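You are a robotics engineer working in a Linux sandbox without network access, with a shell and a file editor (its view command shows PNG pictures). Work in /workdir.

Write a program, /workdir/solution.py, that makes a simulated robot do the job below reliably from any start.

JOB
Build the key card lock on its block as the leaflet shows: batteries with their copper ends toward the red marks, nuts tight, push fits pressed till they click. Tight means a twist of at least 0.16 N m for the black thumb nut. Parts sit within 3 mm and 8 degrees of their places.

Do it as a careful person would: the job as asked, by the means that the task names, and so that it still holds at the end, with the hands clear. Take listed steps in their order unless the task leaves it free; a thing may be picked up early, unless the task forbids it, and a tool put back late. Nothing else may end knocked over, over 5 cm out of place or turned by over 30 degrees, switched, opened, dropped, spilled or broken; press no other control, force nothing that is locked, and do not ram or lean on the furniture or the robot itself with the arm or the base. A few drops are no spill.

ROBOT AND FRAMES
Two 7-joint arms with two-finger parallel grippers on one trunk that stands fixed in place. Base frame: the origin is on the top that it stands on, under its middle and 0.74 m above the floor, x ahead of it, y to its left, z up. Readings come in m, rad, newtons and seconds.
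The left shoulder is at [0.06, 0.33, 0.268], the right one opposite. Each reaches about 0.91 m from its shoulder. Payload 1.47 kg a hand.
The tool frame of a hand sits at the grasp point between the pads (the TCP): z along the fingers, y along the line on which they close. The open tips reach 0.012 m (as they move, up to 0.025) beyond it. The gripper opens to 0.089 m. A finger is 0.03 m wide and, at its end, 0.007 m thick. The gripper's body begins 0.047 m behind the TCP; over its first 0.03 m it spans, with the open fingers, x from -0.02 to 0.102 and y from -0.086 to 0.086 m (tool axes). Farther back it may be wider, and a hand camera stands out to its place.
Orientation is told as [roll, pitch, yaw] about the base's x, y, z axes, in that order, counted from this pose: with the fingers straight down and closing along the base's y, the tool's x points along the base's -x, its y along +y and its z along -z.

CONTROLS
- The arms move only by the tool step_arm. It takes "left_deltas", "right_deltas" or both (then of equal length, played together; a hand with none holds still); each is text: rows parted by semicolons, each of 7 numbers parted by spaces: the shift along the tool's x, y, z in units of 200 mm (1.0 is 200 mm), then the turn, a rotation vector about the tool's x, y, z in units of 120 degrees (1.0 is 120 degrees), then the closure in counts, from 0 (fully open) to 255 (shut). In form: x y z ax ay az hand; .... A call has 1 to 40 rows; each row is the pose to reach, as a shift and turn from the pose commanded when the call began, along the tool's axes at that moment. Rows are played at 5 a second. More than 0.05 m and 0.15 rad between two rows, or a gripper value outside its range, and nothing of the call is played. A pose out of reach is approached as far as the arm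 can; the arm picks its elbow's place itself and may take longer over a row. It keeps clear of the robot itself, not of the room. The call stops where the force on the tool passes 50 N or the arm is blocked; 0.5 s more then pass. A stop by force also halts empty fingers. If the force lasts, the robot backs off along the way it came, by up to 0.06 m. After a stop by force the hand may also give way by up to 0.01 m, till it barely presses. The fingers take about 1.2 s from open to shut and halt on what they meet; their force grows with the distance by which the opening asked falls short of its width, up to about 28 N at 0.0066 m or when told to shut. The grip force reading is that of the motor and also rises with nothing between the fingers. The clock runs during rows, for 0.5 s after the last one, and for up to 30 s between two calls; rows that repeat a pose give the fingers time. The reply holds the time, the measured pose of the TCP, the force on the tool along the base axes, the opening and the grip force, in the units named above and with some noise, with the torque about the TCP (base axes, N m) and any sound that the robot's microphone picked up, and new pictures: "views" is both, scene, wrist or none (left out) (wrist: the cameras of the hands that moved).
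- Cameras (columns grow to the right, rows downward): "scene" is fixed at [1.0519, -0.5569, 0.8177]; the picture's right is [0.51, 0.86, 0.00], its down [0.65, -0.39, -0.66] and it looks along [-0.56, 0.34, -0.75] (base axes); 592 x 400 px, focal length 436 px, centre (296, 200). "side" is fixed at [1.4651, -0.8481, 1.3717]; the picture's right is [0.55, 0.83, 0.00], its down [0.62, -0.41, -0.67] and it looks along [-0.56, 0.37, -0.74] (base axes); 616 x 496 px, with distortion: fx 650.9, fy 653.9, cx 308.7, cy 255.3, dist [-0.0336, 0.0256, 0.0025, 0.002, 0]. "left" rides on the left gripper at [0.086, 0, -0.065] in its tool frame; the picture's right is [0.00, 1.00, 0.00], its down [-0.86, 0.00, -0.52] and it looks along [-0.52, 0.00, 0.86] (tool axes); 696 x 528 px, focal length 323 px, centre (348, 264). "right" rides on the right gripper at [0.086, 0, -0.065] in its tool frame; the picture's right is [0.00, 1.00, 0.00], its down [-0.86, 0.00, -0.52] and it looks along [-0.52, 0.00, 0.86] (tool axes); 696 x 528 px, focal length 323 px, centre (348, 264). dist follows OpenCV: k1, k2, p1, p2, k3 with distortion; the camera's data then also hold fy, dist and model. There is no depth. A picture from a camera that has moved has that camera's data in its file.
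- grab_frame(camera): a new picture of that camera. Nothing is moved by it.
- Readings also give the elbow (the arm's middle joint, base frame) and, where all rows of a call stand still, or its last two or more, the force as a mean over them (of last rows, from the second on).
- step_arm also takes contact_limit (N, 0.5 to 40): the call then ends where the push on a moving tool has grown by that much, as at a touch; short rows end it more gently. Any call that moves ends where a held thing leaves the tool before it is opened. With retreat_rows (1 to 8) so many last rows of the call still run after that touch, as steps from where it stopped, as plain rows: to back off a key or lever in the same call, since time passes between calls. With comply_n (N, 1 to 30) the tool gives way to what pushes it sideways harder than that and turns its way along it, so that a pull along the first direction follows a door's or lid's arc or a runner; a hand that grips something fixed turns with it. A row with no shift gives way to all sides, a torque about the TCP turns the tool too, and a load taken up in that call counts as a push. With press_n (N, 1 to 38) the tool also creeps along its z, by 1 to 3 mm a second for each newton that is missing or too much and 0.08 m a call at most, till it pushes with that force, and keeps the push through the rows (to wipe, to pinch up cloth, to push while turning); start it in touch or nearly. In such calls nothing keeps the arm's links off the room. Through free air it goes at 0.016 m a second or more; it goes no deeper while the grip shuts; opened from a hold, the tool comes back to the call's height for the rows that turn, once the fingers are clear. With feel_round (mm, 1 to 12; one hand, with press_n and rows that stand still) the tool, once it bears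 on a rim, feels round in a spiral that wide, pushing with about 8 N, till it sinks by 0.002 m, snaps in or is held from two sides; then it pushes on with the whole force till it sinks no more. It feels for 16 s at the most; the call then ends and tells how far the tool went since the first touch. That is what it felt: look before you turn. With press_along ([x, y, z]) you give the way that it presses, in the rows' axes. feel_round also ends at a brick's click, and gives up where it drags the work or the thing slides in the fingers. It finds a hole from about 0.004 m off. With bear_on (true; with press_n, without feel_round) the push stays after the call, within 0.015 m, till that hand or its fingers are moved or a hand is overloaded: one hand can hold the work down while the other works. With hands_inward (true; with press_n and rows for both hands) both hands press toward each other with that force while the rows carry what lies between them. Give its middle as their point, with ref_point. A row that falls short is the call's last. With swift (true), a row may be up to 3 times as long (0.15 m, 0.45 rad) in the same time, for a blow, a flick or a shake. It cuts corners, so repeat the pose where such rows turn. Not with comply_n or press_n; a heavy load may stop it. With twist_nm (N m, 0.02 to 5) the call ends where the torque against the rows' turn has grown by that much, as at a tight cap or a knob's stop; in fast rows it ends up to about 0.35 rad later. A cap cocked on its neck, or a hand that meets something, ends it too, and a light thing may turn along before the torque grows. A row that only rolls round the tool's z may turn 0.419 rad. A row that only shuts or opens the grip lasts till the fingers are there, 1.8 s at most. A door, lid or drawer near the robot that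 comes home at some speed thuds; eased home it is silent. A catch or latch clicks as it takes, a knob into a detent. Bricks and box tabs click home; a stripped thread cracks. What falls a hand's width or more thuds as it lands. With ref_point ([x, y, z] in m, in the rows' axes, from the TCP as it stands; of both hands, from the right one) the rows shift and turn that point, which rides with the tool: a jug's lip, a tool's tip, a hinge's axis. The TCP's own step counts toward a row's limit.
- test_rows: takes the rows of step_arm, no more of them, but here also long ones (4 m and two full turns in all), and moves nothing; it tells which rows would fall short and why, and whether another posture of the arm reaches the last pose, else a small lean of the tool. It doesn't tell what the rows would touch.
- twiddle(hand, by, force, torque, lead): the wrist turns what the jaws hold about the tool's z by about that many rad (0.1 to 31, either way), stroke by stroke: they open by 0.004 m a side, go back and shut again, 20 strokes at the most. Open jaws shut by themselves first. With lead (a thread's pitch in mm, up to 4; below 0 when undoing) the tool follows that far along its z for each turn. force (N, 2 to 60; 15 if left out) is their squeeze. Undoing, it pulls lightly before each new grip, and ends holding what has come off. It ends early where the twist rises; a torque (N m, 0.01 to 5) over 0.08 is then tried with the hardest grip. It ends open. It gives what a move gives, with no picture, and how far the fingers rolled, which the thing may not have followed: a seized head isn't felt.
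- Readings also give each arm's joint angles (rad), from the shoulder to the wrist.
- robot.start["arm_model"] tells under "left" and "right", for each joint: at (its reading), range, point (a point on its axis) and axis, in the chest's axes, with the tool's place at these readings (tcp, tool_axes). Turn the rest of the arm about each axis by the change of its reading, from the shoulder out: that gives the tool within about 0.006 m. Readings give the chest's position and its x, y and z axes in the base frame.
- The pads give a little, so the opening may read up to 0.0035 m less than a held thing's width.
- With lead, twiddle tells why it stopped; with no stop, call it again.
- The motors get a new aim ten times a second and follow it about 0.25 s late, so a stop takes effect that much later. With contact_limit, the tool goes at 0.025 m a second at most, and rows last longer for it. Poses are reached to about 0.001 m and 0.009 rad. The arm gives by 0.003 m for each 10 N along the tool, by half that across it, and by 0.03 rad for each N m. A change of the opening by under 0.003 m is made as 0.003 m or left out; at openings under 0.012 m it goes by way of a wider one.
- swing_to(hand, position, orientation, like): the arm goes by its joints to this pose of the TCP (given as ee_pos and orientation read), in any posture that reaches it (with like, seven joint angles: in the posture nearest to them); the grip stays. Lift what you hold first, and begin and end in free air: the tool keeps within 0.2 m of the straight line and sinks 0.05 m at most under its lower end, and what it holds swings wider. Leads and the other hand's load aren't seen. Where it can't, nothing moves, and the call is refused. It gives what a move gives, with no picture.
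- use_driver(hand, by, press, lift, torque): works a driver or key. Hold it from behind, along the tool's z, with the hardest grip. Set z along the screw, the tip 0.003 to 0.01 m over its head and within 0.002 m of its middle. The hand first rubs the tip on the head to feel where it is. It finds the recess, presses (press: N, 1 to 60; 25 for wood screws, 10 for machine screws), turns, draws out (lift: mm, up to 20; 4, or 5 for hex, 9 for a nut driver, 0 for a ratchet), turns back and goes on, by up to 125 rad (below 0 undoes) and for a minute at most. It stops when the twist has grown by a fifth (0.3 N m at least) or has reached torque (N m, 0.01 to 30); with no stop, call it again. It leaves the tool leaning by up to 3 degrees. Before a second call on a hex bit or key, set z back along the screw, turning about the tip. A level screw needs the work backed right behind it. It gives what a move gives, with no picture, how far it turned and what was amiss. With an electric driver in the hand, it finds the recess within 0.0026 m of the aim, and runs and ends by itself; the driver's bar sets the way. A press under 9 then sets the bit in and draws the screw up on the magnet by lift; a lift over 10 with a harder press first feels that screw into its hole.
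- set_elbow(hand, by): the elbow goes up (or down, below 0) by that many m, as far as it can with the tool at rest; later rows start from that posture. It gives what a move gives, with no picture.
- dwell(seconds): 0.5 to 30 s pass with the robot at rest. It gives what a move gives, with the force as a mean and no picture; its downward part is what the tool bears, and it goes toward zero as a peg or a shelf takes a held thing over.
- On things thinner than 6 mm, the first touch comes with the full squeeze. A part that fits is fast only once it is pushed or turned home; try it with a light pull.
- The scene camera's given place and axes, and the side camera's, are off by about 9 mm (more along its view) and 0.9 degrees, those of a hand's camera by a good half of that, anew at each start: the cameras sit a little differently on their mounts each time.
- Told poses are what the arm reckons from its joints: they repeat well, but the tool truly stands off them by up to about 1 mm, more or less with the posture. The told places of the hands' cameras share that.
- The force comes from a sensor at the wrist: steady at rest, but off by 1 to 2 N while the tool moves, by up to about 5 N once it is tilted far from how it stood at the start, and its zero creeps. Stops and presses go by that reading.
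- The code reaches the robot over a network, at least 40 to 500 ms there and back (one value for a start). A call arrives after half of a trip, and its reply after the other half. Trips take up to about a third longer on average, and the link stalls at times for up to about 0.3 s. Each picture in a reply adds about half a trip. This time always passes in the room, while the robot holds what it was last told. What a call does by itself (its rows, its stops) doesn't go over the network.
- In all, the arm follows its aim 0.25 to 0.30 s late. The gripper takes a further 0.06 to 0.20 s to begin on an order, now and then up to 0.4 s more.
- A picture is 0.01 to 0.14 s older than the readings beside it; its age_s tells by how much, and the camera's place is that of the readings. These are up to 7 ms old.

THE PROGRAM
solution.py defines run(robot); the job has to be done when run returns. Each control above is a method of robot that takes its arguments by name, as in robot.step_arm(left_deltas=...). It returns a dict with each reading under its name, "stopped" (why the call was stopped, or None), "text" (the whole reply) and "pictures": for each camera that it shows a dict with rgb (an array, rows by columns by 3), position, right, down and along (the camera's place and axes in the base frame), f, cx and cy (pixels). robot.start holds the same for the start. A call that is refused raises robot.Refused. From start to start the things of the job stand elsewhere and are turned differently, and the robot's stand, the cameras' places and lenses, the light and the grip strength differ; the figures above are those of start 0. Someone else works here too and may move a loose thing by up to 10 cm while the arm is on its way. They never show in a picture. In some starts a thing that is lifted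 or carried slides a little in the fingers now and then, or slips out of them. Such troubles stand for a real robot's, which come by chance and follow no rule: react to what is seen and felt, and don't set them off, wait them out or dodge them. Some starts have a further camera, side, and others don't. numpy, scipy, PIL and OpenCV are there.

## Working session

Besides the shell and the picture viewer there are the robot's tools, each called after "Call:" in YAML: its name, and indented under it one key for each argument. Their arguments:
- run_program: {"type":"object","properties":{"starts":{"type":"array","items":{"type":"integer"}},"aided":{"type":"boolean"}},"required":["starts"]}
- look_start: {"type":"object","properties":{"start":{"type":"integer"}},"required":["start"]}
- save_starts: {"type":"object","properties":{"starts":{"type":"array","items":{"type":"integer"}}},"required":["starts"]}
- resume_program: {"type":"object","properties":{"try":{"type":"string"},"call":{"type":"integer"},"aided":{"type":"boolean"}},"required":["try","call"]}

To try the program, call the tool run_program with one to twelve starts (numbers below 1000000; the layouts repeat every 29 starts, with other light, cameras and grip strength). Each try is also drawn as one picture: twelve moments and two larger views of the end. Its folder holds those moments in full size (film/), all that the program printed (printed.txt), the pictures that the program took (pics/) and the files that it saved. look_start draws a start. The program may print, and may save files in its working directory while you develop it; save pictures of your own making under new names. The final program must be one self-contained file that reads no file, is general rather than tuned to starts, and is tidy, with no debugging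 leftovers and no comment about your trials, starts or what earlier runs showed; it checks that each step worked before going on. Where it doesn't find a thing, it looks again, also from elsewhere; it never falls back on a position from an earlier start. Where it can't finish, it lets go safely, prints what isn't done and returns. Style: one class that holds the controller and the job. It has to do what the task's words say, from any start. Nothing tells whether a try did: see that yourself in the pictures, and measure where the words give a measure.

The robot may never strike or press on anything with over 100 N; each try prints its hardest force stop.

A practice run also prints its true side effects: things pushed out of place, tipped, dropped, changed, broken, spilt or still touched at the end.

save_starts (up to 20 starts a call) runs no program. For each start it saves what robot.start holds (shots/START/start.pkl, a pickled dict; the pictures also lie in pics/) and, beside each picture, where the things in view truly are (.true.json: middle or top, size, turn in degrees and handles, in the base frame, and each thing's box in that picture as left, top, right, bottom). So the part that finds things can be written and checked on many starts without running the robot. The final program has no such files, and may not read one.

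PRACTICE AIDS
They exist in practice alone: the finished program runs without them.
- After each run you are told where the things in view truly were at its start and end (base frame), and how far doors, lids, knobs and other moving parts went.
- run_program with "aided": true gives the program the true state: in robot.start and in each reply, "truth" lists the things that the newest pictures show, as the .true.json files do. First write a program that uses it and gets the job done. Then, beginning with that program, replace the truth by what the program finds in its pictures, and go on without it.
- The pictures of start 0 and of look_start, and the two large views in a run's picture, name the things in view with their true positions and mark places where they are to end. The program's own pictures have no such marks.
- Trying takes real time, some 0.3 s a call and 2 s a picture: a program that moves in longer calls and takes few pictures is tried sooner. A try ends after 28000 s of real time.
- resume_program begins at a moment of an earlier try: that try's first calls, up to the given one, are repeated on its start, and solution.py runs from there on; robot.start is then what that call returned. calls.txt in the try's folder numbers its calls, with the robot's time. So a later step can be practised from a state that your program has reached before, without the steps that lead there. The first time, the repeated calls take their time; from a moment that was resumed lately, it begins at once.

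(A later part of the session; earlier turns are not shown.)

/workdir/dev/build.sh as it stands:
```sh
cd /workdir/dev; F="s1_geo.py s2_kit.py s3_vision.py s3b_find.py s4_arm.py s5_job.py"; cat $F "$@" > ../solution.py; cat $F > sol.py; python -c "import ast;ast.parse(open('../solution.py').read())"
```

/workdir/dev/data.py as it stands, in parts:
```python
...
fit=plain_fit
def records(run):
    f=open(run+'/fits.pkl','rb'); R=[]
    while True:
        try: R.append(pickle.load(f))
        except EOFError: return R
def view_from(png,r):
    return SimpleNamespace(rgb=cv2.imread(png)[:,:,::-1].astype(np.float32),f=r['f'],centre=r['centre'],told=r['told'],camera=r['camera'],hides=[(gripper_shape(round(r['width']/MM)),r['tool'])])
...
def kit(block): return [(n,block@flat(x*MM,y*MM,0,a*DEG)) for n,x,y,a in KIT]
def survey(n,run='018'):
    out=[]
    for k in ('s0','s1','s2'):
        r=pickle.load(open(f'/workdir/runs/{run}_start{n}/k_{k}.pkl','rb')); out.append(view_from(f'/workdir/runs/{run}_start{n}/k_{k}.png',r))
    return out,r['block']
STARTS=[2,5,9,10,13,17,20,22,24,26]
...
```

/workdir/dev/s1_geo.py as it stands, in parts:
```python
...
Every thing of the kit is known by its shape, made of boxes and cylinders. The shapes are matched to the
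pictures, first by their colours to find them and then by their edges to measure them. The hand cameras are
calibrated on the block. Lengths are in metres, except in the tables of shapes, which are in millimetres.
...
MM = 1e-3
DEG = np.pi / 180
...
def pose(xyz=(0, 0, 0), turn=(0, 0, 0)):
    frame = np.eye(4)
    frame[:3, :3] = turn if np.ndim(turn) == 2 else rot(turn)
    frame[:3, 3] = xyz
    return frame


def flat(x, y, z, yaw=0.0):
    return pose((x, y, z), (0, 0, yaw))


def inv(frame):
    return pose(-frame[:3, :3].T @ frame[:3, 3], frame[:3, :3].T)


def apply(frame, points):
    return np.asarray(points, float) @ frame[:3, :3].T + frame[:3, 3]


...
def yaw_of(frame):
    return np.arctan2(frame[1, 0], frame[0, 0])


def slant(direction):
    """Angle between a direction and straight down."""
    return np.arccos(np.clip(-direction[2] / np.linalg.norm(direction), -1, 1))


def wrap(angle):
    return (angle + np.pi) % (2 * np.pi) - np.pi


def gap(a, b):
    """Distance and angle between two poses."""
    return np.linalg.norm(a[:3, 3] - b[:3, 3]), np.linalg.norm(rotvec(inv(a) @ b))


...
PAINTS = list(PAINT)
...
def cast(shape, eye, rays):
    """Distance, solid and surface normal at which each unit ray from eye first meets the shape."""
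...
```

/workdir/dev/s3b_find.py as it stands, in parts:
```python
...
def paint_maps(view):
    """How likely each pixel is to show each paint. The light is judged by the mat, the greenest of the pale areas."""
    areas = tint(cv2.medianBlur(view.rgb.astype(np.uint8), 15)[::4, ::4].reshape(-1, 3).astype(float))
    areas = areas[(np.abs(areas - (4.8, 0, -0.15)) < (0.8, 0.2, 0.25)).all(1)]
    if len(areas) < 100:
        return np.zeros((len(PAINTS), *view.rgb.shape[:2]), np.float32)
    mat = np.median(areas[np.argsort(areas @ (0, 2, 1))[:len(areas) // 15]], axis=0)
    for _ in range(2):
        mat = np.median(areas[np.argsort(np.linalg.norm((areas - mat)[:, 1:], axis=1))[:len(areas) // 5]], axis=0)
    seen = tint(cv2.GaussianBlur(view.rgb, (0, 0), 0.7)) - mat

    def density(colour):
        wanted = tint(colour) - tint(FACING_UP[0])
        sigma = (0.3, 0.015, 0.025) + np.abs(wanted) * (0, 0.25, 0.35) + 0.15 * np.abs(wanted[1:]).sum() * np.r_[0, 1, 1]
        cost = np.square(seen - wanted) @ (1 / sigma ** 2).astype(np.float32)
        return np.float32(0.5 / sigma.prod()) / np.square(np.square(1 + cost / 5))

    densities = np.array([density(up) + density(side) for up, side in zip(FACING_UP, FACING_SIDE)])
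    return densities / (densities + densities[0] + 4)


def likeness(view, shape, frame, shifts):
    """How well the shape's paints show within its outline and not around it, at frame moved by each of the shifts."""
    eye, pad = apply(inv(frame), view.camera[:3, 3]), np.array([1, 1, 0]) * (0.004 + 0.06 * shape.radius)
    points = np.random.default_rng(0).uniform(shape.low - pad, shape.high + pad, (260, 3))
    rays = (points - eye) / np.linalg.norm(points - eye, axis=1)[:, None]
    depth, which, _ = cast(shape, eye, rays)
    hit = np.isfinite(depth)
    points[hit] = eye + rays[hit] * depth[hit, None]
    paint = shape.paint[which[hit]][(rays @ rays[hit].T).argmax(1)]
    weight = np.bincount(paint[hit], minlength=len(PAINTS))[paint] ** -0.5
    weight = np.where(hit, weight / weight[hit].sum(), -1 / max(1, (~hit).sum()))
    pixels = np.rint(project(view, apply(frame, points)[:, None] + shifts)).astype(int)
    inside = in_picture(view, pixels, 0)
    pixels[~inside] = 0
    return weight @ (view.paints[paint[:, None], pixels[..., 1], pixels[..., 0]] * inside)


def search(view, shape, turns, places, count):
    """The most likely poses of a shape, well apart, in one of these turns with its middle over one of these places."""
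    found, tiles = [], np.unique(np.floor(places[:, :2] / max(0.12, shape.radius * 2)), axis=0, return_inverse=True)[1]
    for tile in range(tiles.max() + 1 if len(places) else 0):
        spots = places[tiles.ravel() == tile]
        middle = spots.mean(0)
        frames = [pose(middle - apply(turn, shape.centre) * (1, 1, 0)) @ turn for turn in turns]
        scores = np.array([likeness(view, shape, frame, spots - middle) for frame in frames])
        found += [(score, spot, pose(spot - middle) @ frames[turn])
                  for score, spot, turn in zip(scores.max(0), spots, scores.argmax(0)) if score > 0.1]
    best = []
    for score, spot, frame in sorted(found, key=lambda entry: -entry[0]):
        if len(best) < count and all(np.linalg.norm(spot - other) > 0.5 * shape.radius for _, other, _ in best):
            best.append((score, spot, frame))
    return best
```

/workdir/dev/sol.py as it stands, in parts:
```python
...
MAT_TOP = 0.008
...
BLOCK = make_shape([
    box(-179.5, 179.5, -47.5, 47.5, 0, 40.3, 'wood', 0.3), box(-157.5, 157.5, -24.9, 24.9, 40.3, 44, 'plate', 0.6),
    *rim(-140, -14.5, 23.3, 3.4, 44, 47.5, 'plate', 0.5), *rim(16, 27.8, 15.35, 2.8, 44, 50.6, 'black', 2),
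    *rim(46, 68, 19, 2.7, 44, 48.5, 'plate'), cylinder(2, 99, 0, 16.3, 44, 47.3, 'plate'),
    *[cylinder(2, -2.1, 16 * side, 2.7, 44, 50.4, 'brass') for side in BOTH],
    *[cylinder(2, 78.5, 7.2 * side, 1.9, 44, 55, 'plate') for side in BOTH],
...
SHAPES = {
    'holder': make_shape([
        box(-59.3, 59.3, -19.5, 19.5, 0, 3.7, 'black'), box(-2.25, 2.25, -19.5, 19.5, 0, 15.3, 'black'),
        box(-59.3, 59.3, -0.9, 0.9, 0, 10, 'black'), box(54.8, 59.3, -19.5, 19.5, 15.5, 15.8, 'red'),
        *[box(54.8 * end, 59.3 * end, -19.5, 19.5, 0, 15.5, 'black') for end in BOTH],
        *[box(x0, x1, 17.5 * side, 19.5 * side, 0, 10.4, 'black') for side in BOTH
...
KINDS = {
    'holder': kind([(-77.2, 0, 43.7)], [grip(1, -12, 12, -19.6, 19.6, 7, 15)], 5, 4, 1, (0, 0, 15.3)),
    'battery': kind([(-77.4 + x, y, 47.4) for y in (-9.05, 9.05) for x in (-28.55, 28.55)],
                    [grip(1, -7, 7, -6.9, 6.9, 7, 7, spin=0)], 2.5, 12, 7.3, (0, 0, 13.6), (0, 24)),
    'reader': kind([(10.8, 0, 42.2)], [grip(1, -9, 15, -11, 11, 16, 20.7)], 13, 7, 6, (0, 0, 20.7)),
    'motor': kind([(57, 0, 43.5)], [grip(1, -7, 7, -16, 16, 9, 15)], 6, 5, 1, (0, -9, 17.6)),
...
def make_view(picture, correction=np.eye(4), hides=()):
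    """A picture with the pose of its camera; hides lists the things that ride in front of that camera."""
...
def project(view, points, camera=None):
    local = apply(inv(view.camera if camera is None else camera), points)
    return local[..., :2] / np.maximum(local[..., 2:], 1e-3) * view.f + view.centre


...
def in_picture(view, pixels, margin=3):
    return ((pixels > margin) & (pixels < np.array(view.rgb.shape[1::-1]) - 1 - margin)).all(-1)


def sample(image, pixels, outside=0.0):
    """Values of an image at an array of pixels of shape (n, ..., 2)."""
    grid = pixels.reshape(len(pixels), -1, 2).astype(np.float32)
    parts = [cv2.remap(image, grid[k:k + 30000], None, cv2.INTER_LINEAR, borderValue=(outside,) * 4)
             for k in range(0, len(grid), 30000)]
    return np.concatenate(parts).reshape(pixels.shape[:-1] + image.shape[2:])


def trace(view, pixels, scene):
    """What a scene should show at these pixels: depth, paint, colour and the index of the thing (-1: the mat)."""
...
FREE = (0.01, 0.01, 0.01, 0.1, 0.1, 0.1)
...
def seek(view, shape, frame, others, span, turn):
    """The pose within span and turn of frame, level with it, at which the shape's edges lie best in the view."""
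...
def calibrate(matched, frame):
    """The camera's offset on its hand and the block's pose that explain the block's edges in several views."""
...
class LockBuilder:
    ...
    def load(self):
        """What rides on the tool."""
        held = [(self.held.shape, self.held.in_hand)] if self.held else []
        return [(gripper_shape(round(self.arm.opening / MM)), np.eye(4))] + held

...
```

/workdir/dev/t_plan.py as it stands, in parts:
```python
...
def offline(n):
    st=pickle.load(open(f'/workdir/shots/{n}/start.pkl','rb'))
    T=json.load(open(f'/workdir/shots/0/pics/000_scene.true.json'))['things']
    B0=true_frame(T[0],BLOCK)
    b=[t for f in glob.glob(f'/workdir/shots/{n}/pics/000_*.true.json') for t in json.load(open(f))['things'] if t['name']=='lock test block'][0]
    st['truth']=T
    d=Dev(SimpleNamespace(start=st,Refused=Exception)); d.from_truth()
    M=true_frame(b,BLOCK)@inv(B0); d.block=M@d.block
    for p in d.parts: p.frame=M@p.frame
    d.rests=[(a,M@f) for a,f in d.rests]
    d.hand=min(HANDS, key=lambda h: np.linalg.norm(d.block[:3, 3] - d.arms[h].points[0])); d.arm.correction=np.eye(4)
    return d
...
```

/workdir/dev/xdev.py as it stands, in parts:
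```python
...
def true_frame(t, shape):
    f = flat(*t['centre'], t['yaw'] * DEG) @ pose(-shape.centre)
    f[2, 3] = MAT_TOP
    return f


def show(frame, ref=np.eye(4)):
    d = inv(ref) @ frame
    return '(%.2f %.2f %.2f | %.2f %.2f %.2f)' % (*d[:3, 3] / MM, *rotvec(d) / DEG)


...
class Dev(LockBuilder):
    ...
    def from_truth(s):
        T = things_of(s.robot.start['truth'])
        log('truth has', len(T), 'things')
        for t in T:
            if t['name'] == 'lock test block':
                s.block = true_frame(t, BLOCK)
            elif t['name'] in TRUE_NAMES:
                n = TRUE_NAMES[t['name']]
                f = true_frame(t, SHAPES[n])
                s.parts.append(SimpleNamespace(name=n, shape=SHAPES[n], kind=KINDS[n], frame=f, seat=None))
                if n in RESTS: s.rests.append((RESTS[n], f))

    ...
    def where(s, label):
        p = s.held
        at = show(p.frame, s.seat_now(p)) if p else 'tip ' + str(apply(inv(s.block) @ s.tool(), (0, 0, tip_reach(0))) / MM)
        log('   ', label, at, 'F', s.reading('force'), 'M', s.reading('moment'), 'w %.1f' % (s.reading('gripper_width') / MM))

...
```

View /tmp/m.png

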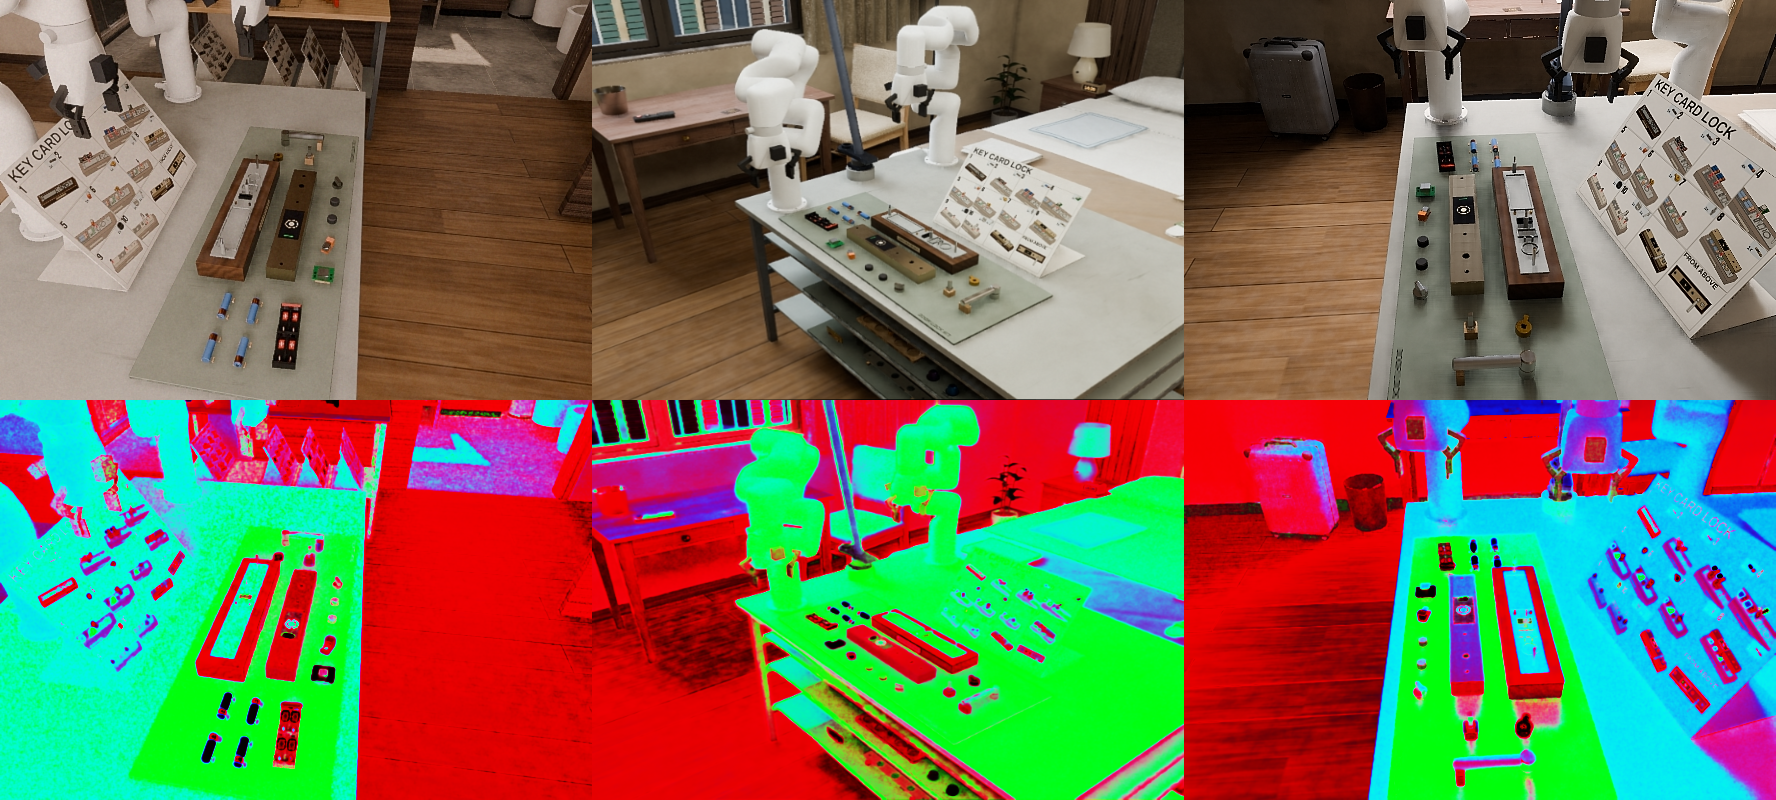

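```bash
cd /workdir/dev && python - <<'E'
s=open('s3b_find.py').read()
a=s.index("def likeness"); b=s.index("def search")
s=s[:a]+'''def likeness(view, shape, frame, shifts):
    """How well each paint of a shape shows where it should and not next to that, with frame moved by each shift."""
    eye, pad = apply(inv(frame), view.camera[:3, 3]), np.array([1, 1, 0]) * (0.004 + 0.04 * shape.radius)
    points = np.random.default_rng(0).uniform(shape.low - pad, shape.high + pad, (260, 3))
    rays = (points - eye) / np.linalg.norm(points - eye, axis=1)[:, None]
    depth, which, _ = cast(shape, eye, rays)
    hit = np.isfinite(depth)
    points[hit] = eye + rays[hit] * depth[hit, None]
    paint = np.where(hit, shape.paint[which], 0)
    beside = paint[np.where(hit & (paint != paint[:, None]), rays @ rays.T, -1).argmax(1)]
    weight = np.bincount(paint)[paint] ** -0.5
    own, other = weight * hit, weight * (beside != paint) * (beside > 0)
    pixels = np.rint(project(view, apply(frame, points)[:, None] + shifts)).astype(int)
    inside = in_picture(view, pixels, 0)
    pixels[~inside] = 0
    own_seen, other_seen = (view.paints[which[:, None], pixels[..., 1], pixels[..., 0]] * inside
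                            for which in (paint, beside))
    return own @ own_seen / own.sum() - other @ other_seen / max(other.sum(), 1e-9)


'''+s[b:]
s=s.replace("return densities / (densities + densities[0] + 4)","return densities / (densities + densities[0] + 10)")
open('s3b_find.py','w').write(s)
E
sh build.sh; cat > /tmp/t3.py <<'E'
exec(open('/workdir/dev/data.py').read())
for n in list(range(29))[int(sys.argv[1])::2]:
    if n==15: continue
    st=pickle.load(open(f'/workdir/shots/{n}/start.pkl','rb'))
    b=[t for f in glob.glob(f'/workdir/shots/{n}/pics/000_*.true.json') for t in json.load(open(f))['things'] if t['name']=='lock test block'][0]
    B=true_frame(b,BLOCK); out=f'{n:2d}'
    for cam in ('scene','side'):
        t=time.time(); v=make_view(st['pictures'][cam]); v.paints=paint_maps(v)
        g=np.stack(np.meshgrid(np.arange(0,1,.012),np.arange(-.9,.9,.012),[MAT_TOP]),-1).reshape(-1,3)
        px=project(v,g+(0,0,.044)); W=v.paints[PAINTS.index('wood')]
        g=g[sample(cv2.blur(W,(41,41))-W,px)>.1]
        r=search(v,BLOCK,[flat(0,0,0,a) for a in np.arange(0,180,5)*DEG],g,2)
        sh=[]
        for fl in (0,np.pi):
            f=r[0][2]@flat(0,0,0,fl); f=seek(v,BLOCK,f,[],0.012,4*DEG); x=fit([v],BLOCK,f); sh.append((gap(x.frame,B)[1],x.share,gap(x.frame,B)[0]))
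        sh.sort()
        out+=f' | {cam} {len(g)} {time.time()-t:.1f}s '+' '.join('%.2f'%x[0] for x in r)+' off %3.0f mm %.0f deg'%(sh[0][2]/MM,sh[0][0]/DEG)+' share %.2f %.2f'%(sh[0][1],sh[1][1])
    print(out)
E
(python /tmp/t3.py 0 > /tmp/a & python /tmp/t3.py 1 > /tmp/b; wait); sort -n /tmp/a /tmp/b
```

```text
 0 | scene 1375 1.9s 0.43 0.32 off  16 mm 1 deg share 0.79 0.53 | side 1916 2.5s 0.45 0.35 off   3 mm 0 deg share 0.91 0.64
 1 | scene 1168 1.7s 0.55 0.28 off  14 mm 0 deg share 0.93 0.61 | side 1264 1.9s 0.59 0.39 off   6 mm 0 deg share 0.89 0.58
 2 | scene 1478 2.0s 0.47 0.36 off  13 mm 0 deg share 0.84 0.49 | side 1830 2.4s 0.54 0.30 off   7 mm 1 deg share 0.73 0.48
 3 | scene 1496 2.1s 0.62 0.29 off   3 mm 1 deg share 0.81 0.55 | side 1711 2.3s 0.33 0.19 off  16 mm 1 deg share 0.87 0.55
 4 | scene 1304 2.0s 0.50 0.32 off  17 mm 1 deg share 0.84 0.54 | side 1526 2.3s 0.41 0.25 off  23 mm 0 deg share 0.91 0.60
 5 | scene 1658 2.4s 0.40 0.32 off  14 mm 0 deg share 0.82 0.56 | side 874 1.9s 0.56 0.30 off   2 mm 0 deg share 0.80 0.58
 6 | scene 1503 2.1s 0.47 0.34 off  18 mm 0 deg share 0.81 0.57 | side 1645 2.2s 0.56 0.36 off   4 mm 1 deg share 0.82 0.45
 7 | scene 1653 2.1s 0.51 0.40 off   8 mm 1 deg share 0.91 0.58 | side 1440 2.2s 0.48 0.31 off   8 mm 0 deg share 0.72 0.50
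 8 | scene 1362 1.9s 0.49 0.35 off  20 mm 1 deg share 0.88 0.62 | side 1647 2.4s 0.42 0.26 off  10 mm 0 deg share 0.87 0.58
 9 | scene 2105 2.6s 0.55 0.30 off  18 mm 0 deg share 0.86 0.67 | side 1666 2.3s 0.50 0.29 off   2 mm 1 deg share 0.82 0.61
10 | scene 2000 2.6s 0.56 0.33 off  17 mm 0 deg share 0.86 0.53 | side 1852 2.6s 0.48 0.29 off   7 mm 0 deg share 0.85 0.56
11 | scene 1608 2.3s 0.55 0.30 off  11 mm 0 deg share 0.91 0.65 | side 1758 2.3s 0.48 0.30 off  11 mm 0 deg share 0.93 0.76
12 | scene 1787 2.4s 0.49 0.36 off  19 mm 0 deg share 0.82 0.56 | side 1686 2.3s 0.54 0.36 off   5 mm 1 deg share 0.86 0.52
13 | scene 1403 2.1s 0.58 0.35 off   8 mm 1 deg share 0.93 0.69 | side 1966 2.3s 0.45 0.25 off  16 mm 0 deg share 0.85 0.56
14 | scene 1094 1.8s 0.51 0.32 off  26 mm 1 deg share 0.80 0.53 | side 1417 2.1s 0.51 0.27 off  10 mm 1 deg share 0.77 0.49
16 | scene 1670 2.3s 0.56 0.34 off  19 mm 1 deg share 0.85 0.60 | side 1482 2.2s 0.62 0.27 off  13 mm 1 deg share 0.83 0.54
17 | scene 1423 2.0s 0.52 0.30 off  17 mm 1 deg share 0.90 0.65 | side 1248 2.0s 0.55 0.32 off   5 mm 0 deg share 0.75 0.50
18 | scene 1516 2.0s 0.51 0.32 off  17 mm 0 deg share 0.84 0.57 | side 1730 2.5s 0.58 0.28 off   6 mm 1 deg share 0.83 0.47
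19 | scene 1624 2.1s 0.59 0.29 off  29 mm 1 deg share 0.84 0.58 | side 1658 2.4s 0.43 0.23 off  20 mm 0 deg share 0.87 0.57
20 | scene 2518 2.9s 0.36 0.27 off   8 mm 0 deg share 0.79 0.59 | side 1518 2.2s 0.64 0.32 off   8 mm 1 deg share 0.80 0.53
21 | scene 1093 1.8s 0.65 0.31 off  14 mm 0 deg share 0.90 0.63 | side 1715 2.4s 0.44 0.29 off   6 mm 0 deg share 0.86 0.60
22 | scene 1665 2.1s 0.50 0.27 off  13 mm 0 deg share 0.82 0.54 | side 2243 2.8s 0.36 0.24 off  12 mm 1 deg share 0.83 0.58
23 | scene 1994 2.6s 0.44 0.29 off  36 mm 0 deg share 0.79 0.60 | side 2164 2.5s 0.36 0.25 off   2 mm 0 deg share 0.88 0.57
24 | scene 1169 1.8s 0.50 0.24 off  10 mm 0 deg share 0.81 0.49 | side 2030 2.6s 0.43 0.26 off  18 mm 0 deg share 0.88 0.56
25 | scene 1566 2.1s 0.62 0.36 off   8 mm 1 deg share 0.89 0.60 | side 1743 2.5s 0.46 0.26 off  14 mm 0 deg share 0.88 0.57
26 | scene 1211 1.8s 0.49 0.30 off   6 mm 1 deg share 0.90 0.58 | side 2129 2.4s 0.46 0.30 off  28 mm 0 deg share 0.81 0.56
27 | scene 1680 2.1s 0.50 0.37 off  28 mm 0 deg share 0.88 0.64 | side 1285 1.9s 0.69 0.32 off   8 mm 0 deg share 0.92 0.58
28 | scene 1831 2.4s 0.47 0.29 off  25 mm 2 deg share 0.86 0.57 | side 2037 2.6s 0.37 0.23 off  36 mm 0 deg share 0.85 0.59
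```

```bash
cd /workdir/dev && cat > /tmp/t5.py <<'E'
exec(open('/workdir/dev/data.py').read())
res=[]
for n in STARTS[int(sys.argv[1])::2]:
    views,B=survey(n); K=kit(B)
    for vi,v in enumerate(views):
        t=time.time(); v.paints=paint_maps(v); t1=time.time()-t
        known=[(BLOCK,B)]+[(SHAPES['cover'],f) for a,f in K if a=='cover']
        tm={}
        for name,shape in SHAPES.items():
            t=time.time()
            others=known[:1] if name=='cover' else known
            step=0.003 if shape.radius<0.07 else 0.008
            g=apply(B,np.stack(np.meshgrid(np.arange(-.43,.43,step),np.arange(-.26,.12,step),[0]),-1).reshape(-1,3))
            top=g+(0,0,shape.high[2]*.7); px=project(v,top)
            ok=in_picture(v,px,8); g,px,top=g[ok],px[ok],top[ok]
            ok=sample(v.paints[list(set(shape.paint))].max(0),px)>.4; g,px,top=g[ok],px[ok],top[ok]
            ok=trace(v,px,others+v.hides)[3]<0; g=g[ok]
            sym=len(KINDS[name].alike) if name!='battery' else 1
            turns=[flat(0,0,0,a) for a in np.linspace(0,2*np.pi/sym,int(np.ceil(2*np.pi/sym*shape.radius/(2*step))),endpoint=False)]
            for sc,spot,f in search(v,shape,turns,g,6 if name in('battery','nut','turn','spindle') else 3):
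                f2=seek(v,shape,f,others,step*1.2,8*DEG if shape.radius<.07 else 3*DEG); x=fit([v],shape,f2,others,about=pose(apply(f2,shape.centre)),windows=(2.5,1.5,1))
                lk=likeness(v,shape,x.frame,np.zeros((1,3)))[0]
                c=apply(x.frame,shape.centre); a,tf=min(K,key=lambda k:np.linalg.norm((apply(k[1],SHAPES[k[0]].centre)-c)[:2]))
                d=np.linalg.norm((apply(tf,SHAPES[a].centre)-c)[:2]); ang=abs(wrap((yaw_of(tf)-yaw_of(x.frame))*sym)/sym)
                res.append((n,vi,name,a if d<.02 else '-',d/MM,ang/DEG,sc,lk,x.share,slant(c-v.camera[:3,3])/DEG,*(apply(inv(B),c)[:2]/MM)))
            tm[name]=(len(g),round(time.time()-t,1))
        if n<6 and vi==1: print(t1,tm)
pickle.dump(res,open(f'/tmp/res{sys.argv[1]}.pkl','wb'))
E
cat > /tmp/t6.py <<'E'
import pickle,numpy as np
R=pickle.load(open('/tmp/res0.pkl','rb'))+pickle.load(open('/tmp/res1.pkl','rb'))
for name in dict.fromkeys(r[2] for r in R):
    T=[r for r in R if r[2]==name and r[3]==name and r[4]<4 and (r[5]<12 or name=='nut')]; F=[r for r in R if r[2]==name and r not in T]
    print(name,'true',len(T),'lk',np.percentile([r[7] for r in T],[0,20,50,100]).round(2),'share',np.percentile([r[8] for r in T],[0,20,50,100]).round(2),'sum',np.percentile([r[7]+r[8] for r in T],[0,20,50,100]).round(2))
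    for r in sorted(F,key=lambda r:-r[7]-r[8])[:5]: print('     false',r[0],r[1],r[3],'d %.0f a %.0f sc %.2f lk %.2f sh %.2f slant %.0f at %.0f %.0f'%r[4:])
E
(python /tmp/t5.py 0 & python /tmp/t5.py 1; wait); python /tmp/t6.py
```

```text
0.1644268035888672 {'holder': (3539, 6.1), 'battery': (4265, 2.7), 'reader': (4365, 3.1), 'motor': (4314, 2.1), 'follower': (506, 0.4), 'spindle': (3808, 0.8), 'cover': (938, 2.0), 'nut': (729, 0.2), 'turn': (4208, 1.1), 'lever': (3915, 5.6)}
0.16252446174621582 {'holder': (3976, 7.3), 'battery': (4562, 3.0), 'reader': (4874, 3.2), 'motor': (4524, 2.1), 'follower': (868, 0.6), 'spindle': (4575, 0.9), 'cover': (970, 2.2), 'nut': (1138, 0.2), 'turn': (4611, 1.3), 'lever': (4668, 6.4)}
holder true 18 lk [0.38 0.41 0.48 0.67] share [0.81 0.84 0.88 0.94] sum [1.2  1.3  1.37 1.59]
     false 20 1 - d 32 a 180 sc 0.29 lk 0.33 sh 0.68 slant 48 at -318 -158
     false 17 1 - d 55 a 0 sc 0.27 lk 0.32 sh 0.50 slant 39 at -230 -151
     false 10 0 - d 32 a 180 sc 0.35 lk 0.40 sh 0.41 slant 15 at -317 -156
     false 10 1 - d 24 a 180 sc 0.28 lk 0.28 sh 0.52 slant 43 at -262 -154
     false 9 1 - d 32 a 180 sc 0.31 lk 0.34 sh 0.47 slant 47 at -317 -157
battery true 49 lk [0.22 0.34 0.4  0.49] share [0.5  0.69 0.79 0.93] sum [0.76 1.11 1.17 1.4 ]
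     false 17 0 battery d 4 a 0 sc 0.42 lk 0.43 sh 0.88 slant 14 at -246 -25
     false 9 0 battery d 15 a 180 sc 0.26 lk 0.29 sh 0.77 slant 15 at -230 -28
     false 17 0 battery d 15 a 180 sc 0.25 lk 0.29 sh 0.65 slant 15 at -231 -25
     false 5 0 battery d 14 a 179 sc 0.28 lk 0.29 sh 0.64 slant 16 at -231 -27
     false 13 0 battery d 16 a 180 sc 0.29 lk 0.31 sh 0.61 slant 16 at -230 -28
reader true 10 lk [0.26 0.3  0.34 0.39] share [0.49 0.58 0.66 0.84] sum [0.77 0.88 0.98 1.22]
     false 17 1 reader d 3 a 91 sc 0.32 lk 0.24 sh 0.33 slant 31 at -140 -197
     false 9 1 reader d 5 a 15 sc 0.30 lk 0.23 sh 0.33 slant 31 at -144 -199
     false 22 1 spindle d 11 a 92 sc 0.27 lk 0.24 sh 0.32 slant 39 at 235 -120
     false 17 0 turn d 4 a 137 sc 0.29 lk 0.27 sh 0.28 slant 56 at 153 -203
     false 13 1 reader d 4 a 89 sc 0.32 lk 0.25 sh 0.30 slant 30 at -138 -197
motor true 14 lk [0.29 0.39 0.43 0.49] share [0.49 0.7  0.8  0.92] sum [0.93 1.08 1.18 1.35]
     false 9 1 nut d 4 a 32 sc 0.38 lk 0.34 sh 0.41 slant 26 at 88 -203
     false 13 1 spindle d 9 a 88 sc 0.48 lk 0.40 sh 0.34 slant 40 at 253 -118
     false 22 0 nut d 6 a 81 sc 0.34 lk 0.30 sh 0.43 slant 53 at 93 -198
     false 5 0 motor d 19 a 149 sc 0.38 lk 0.34 sh 0.38 slant 40 at -41 -200
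     false 17 0 reader d 7 a 180 sc 0.39 lk 0.16 sh 0.53 slant 28 at -146 -198
follower true 9 lk [0.28 0.32 0.42 0.52] share [0.48 0.48 0.51 0.85] sum [0.76 0.85 1.   1.25]
     false 13 1 follower d 4 a 0 sc 0.41 lk 0.42 sh 0.76 slant 40 at 243 -28
     false 22 1 follower d 7 a 90 sc 0.22 lk 0.21 sh 0.71 slant 41 at 243 -35
     false 10 1 follower d 13 a 167 sc 0.33 lk 0.43 sh 0.48 slant 43 at 252 -31
     false 17 1 follower d 12 a 166 sc 0.45 lk 0.40 sh 0.51 slant 41 at 252 -31
     false 17 1 follower d 8 a 82 sc 0.16 lk 0.39 sh 0.51 slant 40 at 243 -35
spindle true 7 lk [0.17 0.19 0.3  0.44] share [0.52 0.58 0.72 0.94] sum [0.7  0.87 1.03 1.38]
     false 17 2 spindle d 4 a 41 sc 0.52 lk 0.45 sh 0.86 slant 7 at 242 -118
     false 24 2 spindle d 2 a 14 sc 0.46 lk 0.49 sh 0.82 slant 6 at 246 -114
     false 2 2 spindle d 2 a 33 sc 0.43 lk 0.43 sh 0.88 slant 6 at 244 -118
     false 9 1 nut d 7 a 44 sc 0.62 lk 0.63 sh 0.49 slant 20 at 21 -194
     false 17 2 turn d 6 a 18 sc 0.52 lk 0.53 sh 0.59 slant 28 at 158 -195
cover true 25 lk [0.28 0.52 0.64 0.76] share [0.39 0.48 0.65 0.95] sum [0.7  1.08 1.28 1.64]
     false 22 1 - d 71 a 180 sc 0.48 lk 0.58 sh 0.72 slant 16 at -71 -117
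     false 17 0 - d 69 a 180 sc 0.53 lk 0.62 sh 0.43 slant 35 at -69 -114
     false 9 1 - d 78 a 180 sc 0.34 lk 0.48 sh 0.53 slant 15 at -79 -117
     false 10 1 - d 78 a 180 sc 0.38 lk 0.54 sh 0.43 slant 16 at -78 -118
     false 17 0 cover d 10 a 0 sc 0.35 lk 0.52 sh 0.42 slant 44 at 10 -115
nut true 70 lk [0.39 0.73 0.76 0.89] share [0.37 0.85 0.93 0.98] sum [0.76 1.61 1.68 1.82]
     false 17 2 nut d 4 a 2 sc 0.38 lk 0.87 sh 0.97 slant 36 at 84 -204
     false 17 2 nut d 4 a 3 sc 0.81 lk 0.86 sh 0.98 slant 36 at 84 -204
     false 17 2 nut d 5 a 13 sc 0.42 lk 0.87 sh 0.96 slant 42 at 22 -204
     false 17 2 nut d 5 a 12 sc 0.46 lk 0.86 sh 0.96 slant 42 at 22 -204
     false 17 2 nut d 5 a 10 sc 0.87 lk 0.85 sh 0.96 slant 42 at 22 -204
turn true 19 lk [0.4  0.55 0.63 0.75] share [0.48 0.73 0.84 0.96] sum [1.12 1.24 1.48 1.58]
     false 17 2 turn d 4 a 40 sc 0.73 lk 0.58 sh 0.62 slant 28 at 153 -203
     false 13 2 turn d 1 a 51 sc 0.40 lk 0.58 sh 0.60 slant 27 at 155 -201
     false 22 2 - d 54 a 17 sc 0.65 lk 0.67 sh 0.47 slant 17 at 326 -29
     false 17 2 - d 54 a 3 sc 0.62 lk 0.65 sh 0.47 slant 17 at 324 -30
     false 26 2 - d 56 a 26 sc 0.66 lk 0.68 sh 0.41 slant 17 at 325 -27
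lever true 5 lk [0.62 0.65 0.68 0.72] share [0.49 0.55 0.72 0.79] sum [1.15 1.24 1.37 1.51]
     false 17 1 - d 36 a 119 sc 0.52 lk 0.51 sh 0.83 slant 37 at 164 -235
     false 24 0 - d 37 a 161 sc 0.61 lk 0.60 sh 0.74 slant 40 at -69 -236
     false 10 1 - d 90 a 119 sc 0.53 lk 0.51 sh 0.82 slant 46 at 238 -234
     false 13 2 lever d 2 a 180 sc 0.61 lk 0.65 sh 0.59 slant 12 at 321 -86
     false 9 2 lever d 1 a 180 sc 0.64 lk 0.61 sh 0.61 slant 11 at 320 -85
```

```bash
cd /workdir/dev && cat > /tmp/t7.py <<'E'
exec(open('/workdir/dev/data.py').read())
for n in STARTS:
    views,B=survey(n); K=kit(B); out=f'{n:2d}'
    scene=[(SHAPES[a],f) for a,f in K]
    for v in views:
        f=seek(v,BLOCK,B,scene,.008,DEG); x=fit([v],BLOCK,f,scene)
        out+=' '+show(x.frame,B).replace(' 0.00 | ',' ').replace('-0.00 ','').replace('0.00 ','')+' %.2f'%x.share
    print(out)
E
python /tmp/t7.py; cat ../runs/018_start17/pics/*right.json | head -c 900; grep -h "age" ../runs/018_start17/pics/*.json | head; grep "calibrate_camera\|CAL" ../runs/018_start17/dev.txt
```

```text
 2 (0.47 2.95 -0.01) 0.61 (-0.49 0.20 -0.03) 0.70 (-0.79 -2.40 -0.12) 0.79
 5 (-0.36 0.79 -0.03) 0.74 (-0.55 -0.64 -0.07) 0.77 (-0.96 -1.63 -0.11) 0.87
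 9 (-0.23 0.11 0.07) 0.64 (-0.11 0.52 -0.03) 0.80 (-0.37 1.00 0.01) 0.88
10 (1.12 1.61 -0.06) 0.65 (0.04 -0.38 -0.02) 0.75 (-0.57 -1.59 -0.07) 0.85
13 (1.34 0.19 -0.03) 0.72 (1.28 -0.10 0.05) 0.82 (0.21 -1.05 0.11) 0.85
17 (-0.18 3.20 -0.04) 0.73 (-0.89 -0.35 -0.01) 0.86 (-1.54 -3.24 -0.06) 0.90
20 (-1.04 0.40 -0.17) 0.49 (-0.27 -0.20 -0.14) 0.73 (-0.58 -0.70 -0.00) 0.84
22 (-0.46 1.53 -0.12) 0.74 (-0.81 0.69 -0.14) 0.83 (-1.76 -0.49 -0.10) 0.86
24 (0.86 -1.00 0.04) 0.63 (0.68 0.28 0.02) 0.65 (0.48 0.84 0.10) 0.78
26 (-0.28 -0.27 0.08) 0.76 (0.18 -0.24 -0.03) 0.85 (-1.04 0.41 -0.14) 0.82
{"position": [0.3715, -0.3845, 0.3713], "right": [-0.0026, 1.0, 0.0004], "down": [0.8561, 0.002, 0.5169], "along": [0.5169, 0.0016, -0.8561], "f": 323.3, "cx": 348.0, "cy": 264.0, "age_s": 0.033}{"position": [0.5454, -0.1078, 0.4179], "right": [-1.0, 0.0015, 0.0017], "down": [0.0018, 0.9821, 0.1885], "along": [-0.0014, 0.1885, -0.9821], "f": 323.3, "cx": 348.0, "cy": 264.0, "age_s": 0.022}{"position": [0.5151, -0.1879, 0.1782], "right": [-0.9387, 0.3448, 0.0013], "down": [0.295, 0.8013, 0.5205], "along": [0.1785, 0.489, -0.8539], "f": 323.3, "cx": 348.0, "cy": 264.0, "age_s": 0.044}{"position": [0.6259, -0.1365, 0.1781], "right": [-0.3438, -0.9391, -0.0035], "down": [-0.8041, 0.2925, 0.5176], "along": [-0.485, 0.1807, -0.8556], "f": 323.3, "cx": 348.0, "cy": 264.0, "age_s": 0.043}{"position": [0.574, -0.0258, 0.1786], "right": [0.9369, -0.3494, 0.0027], "down": [-0.3011, -0.8035, 0.5135]{"position": [0.3769, -0.0167, 0.3399], "right": [-0.0007, 1.0, -0.0007], "down": [0.8558, 0.001, 0.5173], "along": [0.5173, -0.0002, -0.8558], "f": 323.3, "cx": 348.0, "cy": 264.0, "age_s": 0.034}
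{"position": [0.3715, -0.3845, 0.3713], "right": [-0.0026, 1.0, 0.0004], "down": [0.8561, 0.002, 0.5169], "along": [0.5169, 0.0016, -0.8561], "f": 323.3, "cx": 348.0, "cy": 264.0, "age_s": 0.033}
{"position": [1.1689, -0.2046, 0.7725], "right": [-0.0065, 1.0, 0.0], "down": [0.7523, 0.0049, -0.6588], "along": [-0.6588, -0.0043, -0.7523], "f": 441.4, "cx": 296.0, "cy": 200.0, "age_s": 0.033}
{"position": [-0.0494, -0.0488, 0.7721], "right": [-0.2319, -0.9727, 0.0], "down": [-0.7621, 0.1817, -0.6215], "along": [0.6045, -0.1441, -0.7834], "f": 552.3, "cx": 308.7, "cy": 255.3, "fy": 554.9, "dist": [-0.0336, 0.0256, 0.0025, 0.002, 0], "model": "radial", "age_s": 0.039}
{"position": [0.5454, -0.1078, 0.4179], "right": [-1.0, 0.0015, 0.0017], "down": [0.0018, 0.9821, 0.1885], "along": [-0.0014, 0.1885, -0.9821], "f": 323.3, "cx": 348.0, "cy": 264.0, "age_s": 0.022}
{"position": [0.5151, -0.1879, 0.1782], "right": [-0.9387, 0.3448, 0.0013], "down": [0.295, 0.8013, 0.5205], "along": [0.1785, 0.489, -0.8539], "f": 323.3, "cx": 348.0, "cy": 264.0, "age_s": 0.044}
{"position": [0.6259, -0.1365, 0.1781], "right": [-0.3438, -0.9391, -0.0035], "down": [-0.8041, 0.2925, 0.5176], "along": [-0.485, 0.1807, -0.8556], "f": 323.3, "cx": 348.0, "cy": 264.0, "age_s": 0.043}
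{"position": [0.574, -0.0258, 0.1786], "right": [0.9369, -0.3494, 0.0027], "down": [-0.3011, -0.8035, 0.5135], "along": [-0.1772, -0.482, -0.8581], "f": 323.3, "cx": 348.0, "cy": 264.0, "age_s": 0.029}
{"position": [0.4624, -0.0762, 0.1779], "right": [0.3456, 0.9384, -0.0], "down": [0.8017, -0.2951, 0.5198], "along": [0.4877, -0.1796, -0.8543], "f": 323.3, "cx": 348.0, "cy": 264.0, "age_s": 0.036}
{"position": [0.2825, -0.2268, 0.307], "right": [0.8672, 0.4979, 0.0036], "down": [0.4877, -0.851, 0.195], "along": [0.1001, -0.1674, -0.9808], "f": 323.3, "cx": 348.0, "cy": 264.0, "age_s": 0.046}
    8 calibrate_camera block moved (3.26 2.21 -4.57 | -0.52 0.02 0.26) share 0.70 at (547.08 -105.80 3.43 | -0.52 -0.00 4.76)
    10 calibrate_camera block moved (-2.10 1.91 -4.24 | -0.01 -0.37 0.19) share 0.82 at (544.26 -102.76 3.76 | 0.00 -0.37 4.69)
    12 calibrate_camera block moved (-1.99 -2.22 -4.42 | 0.63 0.13 -0.17) share 0.64 at (540.96 -105.63 3.58 | 0.63 0.16 4.83)
    14 calibrate_camera block moved (3.28 -1.55 -3.91 | 0.19 0.51 0.27) share 0.75 at (543.64 -108.29 4.09 | 0.17 0.51 4.77)
CAL right (2.06 0.31 -4.36 | -0.33 0.22 0.06) block (544.07 -105.70 8.00 | 0.00 0.00 4.84)
```

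```bash
cd /workdir/dev && cat >> data.py <<'E'
def all_views(n,run='018'):
    """calibration + survey views, recalibrated together"""
    p=f'/tmp/av_{run}_{n}.pkl'
    if os.path.exists(p): return pickle.load(open(p,'rb'))
    d=f'/workdir/runs/{run}_start{n}'
    views,B=survey(n,run); scene=[(SHAPES[a],f) for a,f in kit(B)]
    cal=[view_from(f"{d}/v{r['call']:03d}.png",r) for r in records(d) if r['who']=='calibrate_camera']
    C=inv(views[0].told)@views[0].camera
    for v in cal: v.camera=v.told@C
    m=[fit([v],BLOCK,seek(v,BLOCK,B,scene,.008,DEG),scene,FREE).matched[0] for v in cal+views]
    C2,B2=calibrate(m,B)
    for v in cal+views: v.camera=v.told@C2
    print(n,'old',show(C),show(B),'\n   new',show(C2),show(B2))
    print('   ',*[show(fit([v],BLOCK,B2,scene).frame,B2).replace(' 0.00 | ',' ').replace('-0.00 ','').replace('0.00 ','') for v in cal+views])
    pickle.dump((cal+views,B2),open(p,'wb')); return cal+views,B2
E
python -c "
exec(open('/workdir/dev/data.py').read())
for n in STARTS: all_views(n)"
```

```text
2 old (-4.04 3.24 -6.09 | 0.57 0.46 0.36) (574.35 -221.82 8.00 | 0.00 0.00 -3.74) 
   new (-3.24 3.36 -5.89 | 0.62 0.16 0.79) (574.35 -221.79 8.00 | 0.00 0.00 -4.28)
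    (-0.02 -0.05 0.02) (0.10 -0.07 -0.03) (-0.21 -0.06 0.05) (-0.01 0.01 0.08) (0.59 0.22 0.04) (0.13 -0.02 -0.02) (-0.30 0.10 -0.04)
5 old (-1.39 1.06 -6.60 | -0.07 0.24 0.14) (536.57 -227.80 8.00 | 0.00 0.00 -4.31) 
   new (-1.15 1.38 -6.76 | 0.06 0.16 0.43) (536.54 -227.89 8.00 | 0.00 0.00 -4.64)
    (-0.17 0.09 -0.07) (0.27 -0.02 -0.03) (-0.06 0.10 0.09) (0.12 0.12) (0.06 -0.18 -0.02) (-0.04 -0.05 -0.06) (-0.06 -0.08 -0.04)
9 old (1.12 2.34 -0.00 | -0.22 -0.26 -0.16) (528.10 159.83 8.00 | 0.00 0.00 80.71) 
   new (0.99 2.62 0.03 | -0.11 -0.20 -0.23) (528.04 159.79 8.00 | 0.00 0.00 80.81)
    (0.13 0.04 0.05) (-0.13 -0.26 -0.03) (-0.07 -0.07 -0.00) (0.16 0.06 0.01) (-0.29 0.16 0.07) (-0.13 0.14 -0.04) (-0.14 0.19 -0.00)
10 old (2.10 -7.59 7.97 | 0.10 0.05 0.03) (537.91 -237.52 8.00 | 0.00 0.00 -5.29) 
   new (2.72 -7.35 8.11 | 0.22 -0.18 0.26) (537.91 -237.58 8.00 | 0.00 0.00 -5.61)
    (-0.19 0.09 -0.01) (0.36 -0.14 0.00) (-0.17 -0.03 0.07) (-0.22 0.21 0.03) (0.85 0.16 -0.03) (0.09 -0.29 -0.04) (-0.28 0.13 -0.01)
13 old (0.98 9.15 -2.13 | -0.11 0.25 0.07) (552.51 -198.66 8.00 | 0.00 0.00 0.77) 
   new (1.58 9.52 -2.20 | 0.06 -0.00 -0.01) (552.61 -198.66 8.00 | 0.00 0.00 0.77)
    (0.22 -0.02 0.02) (-0.01 -0.36 0.00) (-0.30 0.36 -0.03) (-0.19 0.06 0.03) (-0.05 -0.03) (0.42 0.01 -0.01) (-0.33 -0.17 0.15)
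17 old (2.06 0.31 -4.36 | -0.33 0.22 0.06) (544.07 -105.70 8.00 | 0.00 0.00 4.84) 
   new (3.07 0.53 -4.26 | -0.23 -0.13 0.64) (544.06 -105.73 8.00 | 0.00 0.00 4.15)
    (-0.05 -0.10 -0.03) (0.20 0.01 -0.06) (-0.08 -0.04 0.08) (-0.10 0.19 0.06) (0.41 0.05 -0.01) (0.07 -0.16 -0.02) (-0.53 0.13 0.00)
20 old (3.42 2.17 2.01 | 0.30 -0.32 -0.21) (486.35 -203.31 8.00 | 0.00 0.00 95.99) 
   new (3.68 2.35 2.03 | 0.35 -0.41 -0.06) (486.33 -203.34 8.00 | 0.00 0.00 95.78)
    (0.22 0.08 0.10) (-0.15 -0.27 -0.10) (0.05 0.06 0.01) (-0.11 -0.08 0.05) (-0.51 -0.24 -0.11) (0.17 -0.14 -0.07) (-0.08 0.05 0.05)
22 old (-2.92 3.16 8.35 | 0.11 0.03 0.10) (473.74 81.75 8.00 | 0.00 0.00 164.50) 
   new (-2.21 3.27 8.59 | 0.16 -0.24 0.29) (473.78 81.66 8.00 | 0.00 0.00 164.21)
    (-0.06 -0.28 0.17) (-0.24 0.21) (-0.05 0.15 -0.09) (0.31 -0.19 -0.11) (0.20 0.12 -0.01) (-0.24 0.16 -0.05) (0.07 0.15 -0.04)
24 old (-0.63 2.77 -5.52 | 0.09 0.05 0.06) (577.31 -198.47 8.00 | 0.00 0.00 0.53) 
   new (-0.74 2.78 -5.44 | 0.09 0.07 -0.19) (577.32 -198.47 8.00 | 0.00 0.00 0.80)
    (0.30 0.17 0.01) (-0.17 -0.05) (-0.02 0.04 0.02) (-0.27 0.01 0.05) (0.12 -0.04 0.02) (0.02 0.09 -0.01) (-0.08 -0.12 0.07)
26 old (-2.38 2.05 -6.30 | -0.37 0.46 0.30) (613.60 -239.95 8.00 | 0.00 0.00 -6.52) 
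   new (-2.65 2.38 -6.29 | -0.25 0.53 0.31) (613.57 -239.95 8.00 | 0.00 0.00 -6.52)
    (0.02 0.15 -0.06) (0.13 -0.09 -0.10) (0.06 0.08) (-0.13 -0.17 0.10) (-0.17 0.05 0.06) (0.15 0.10 -0.03) (-0.37 0.20 -0.13)
```

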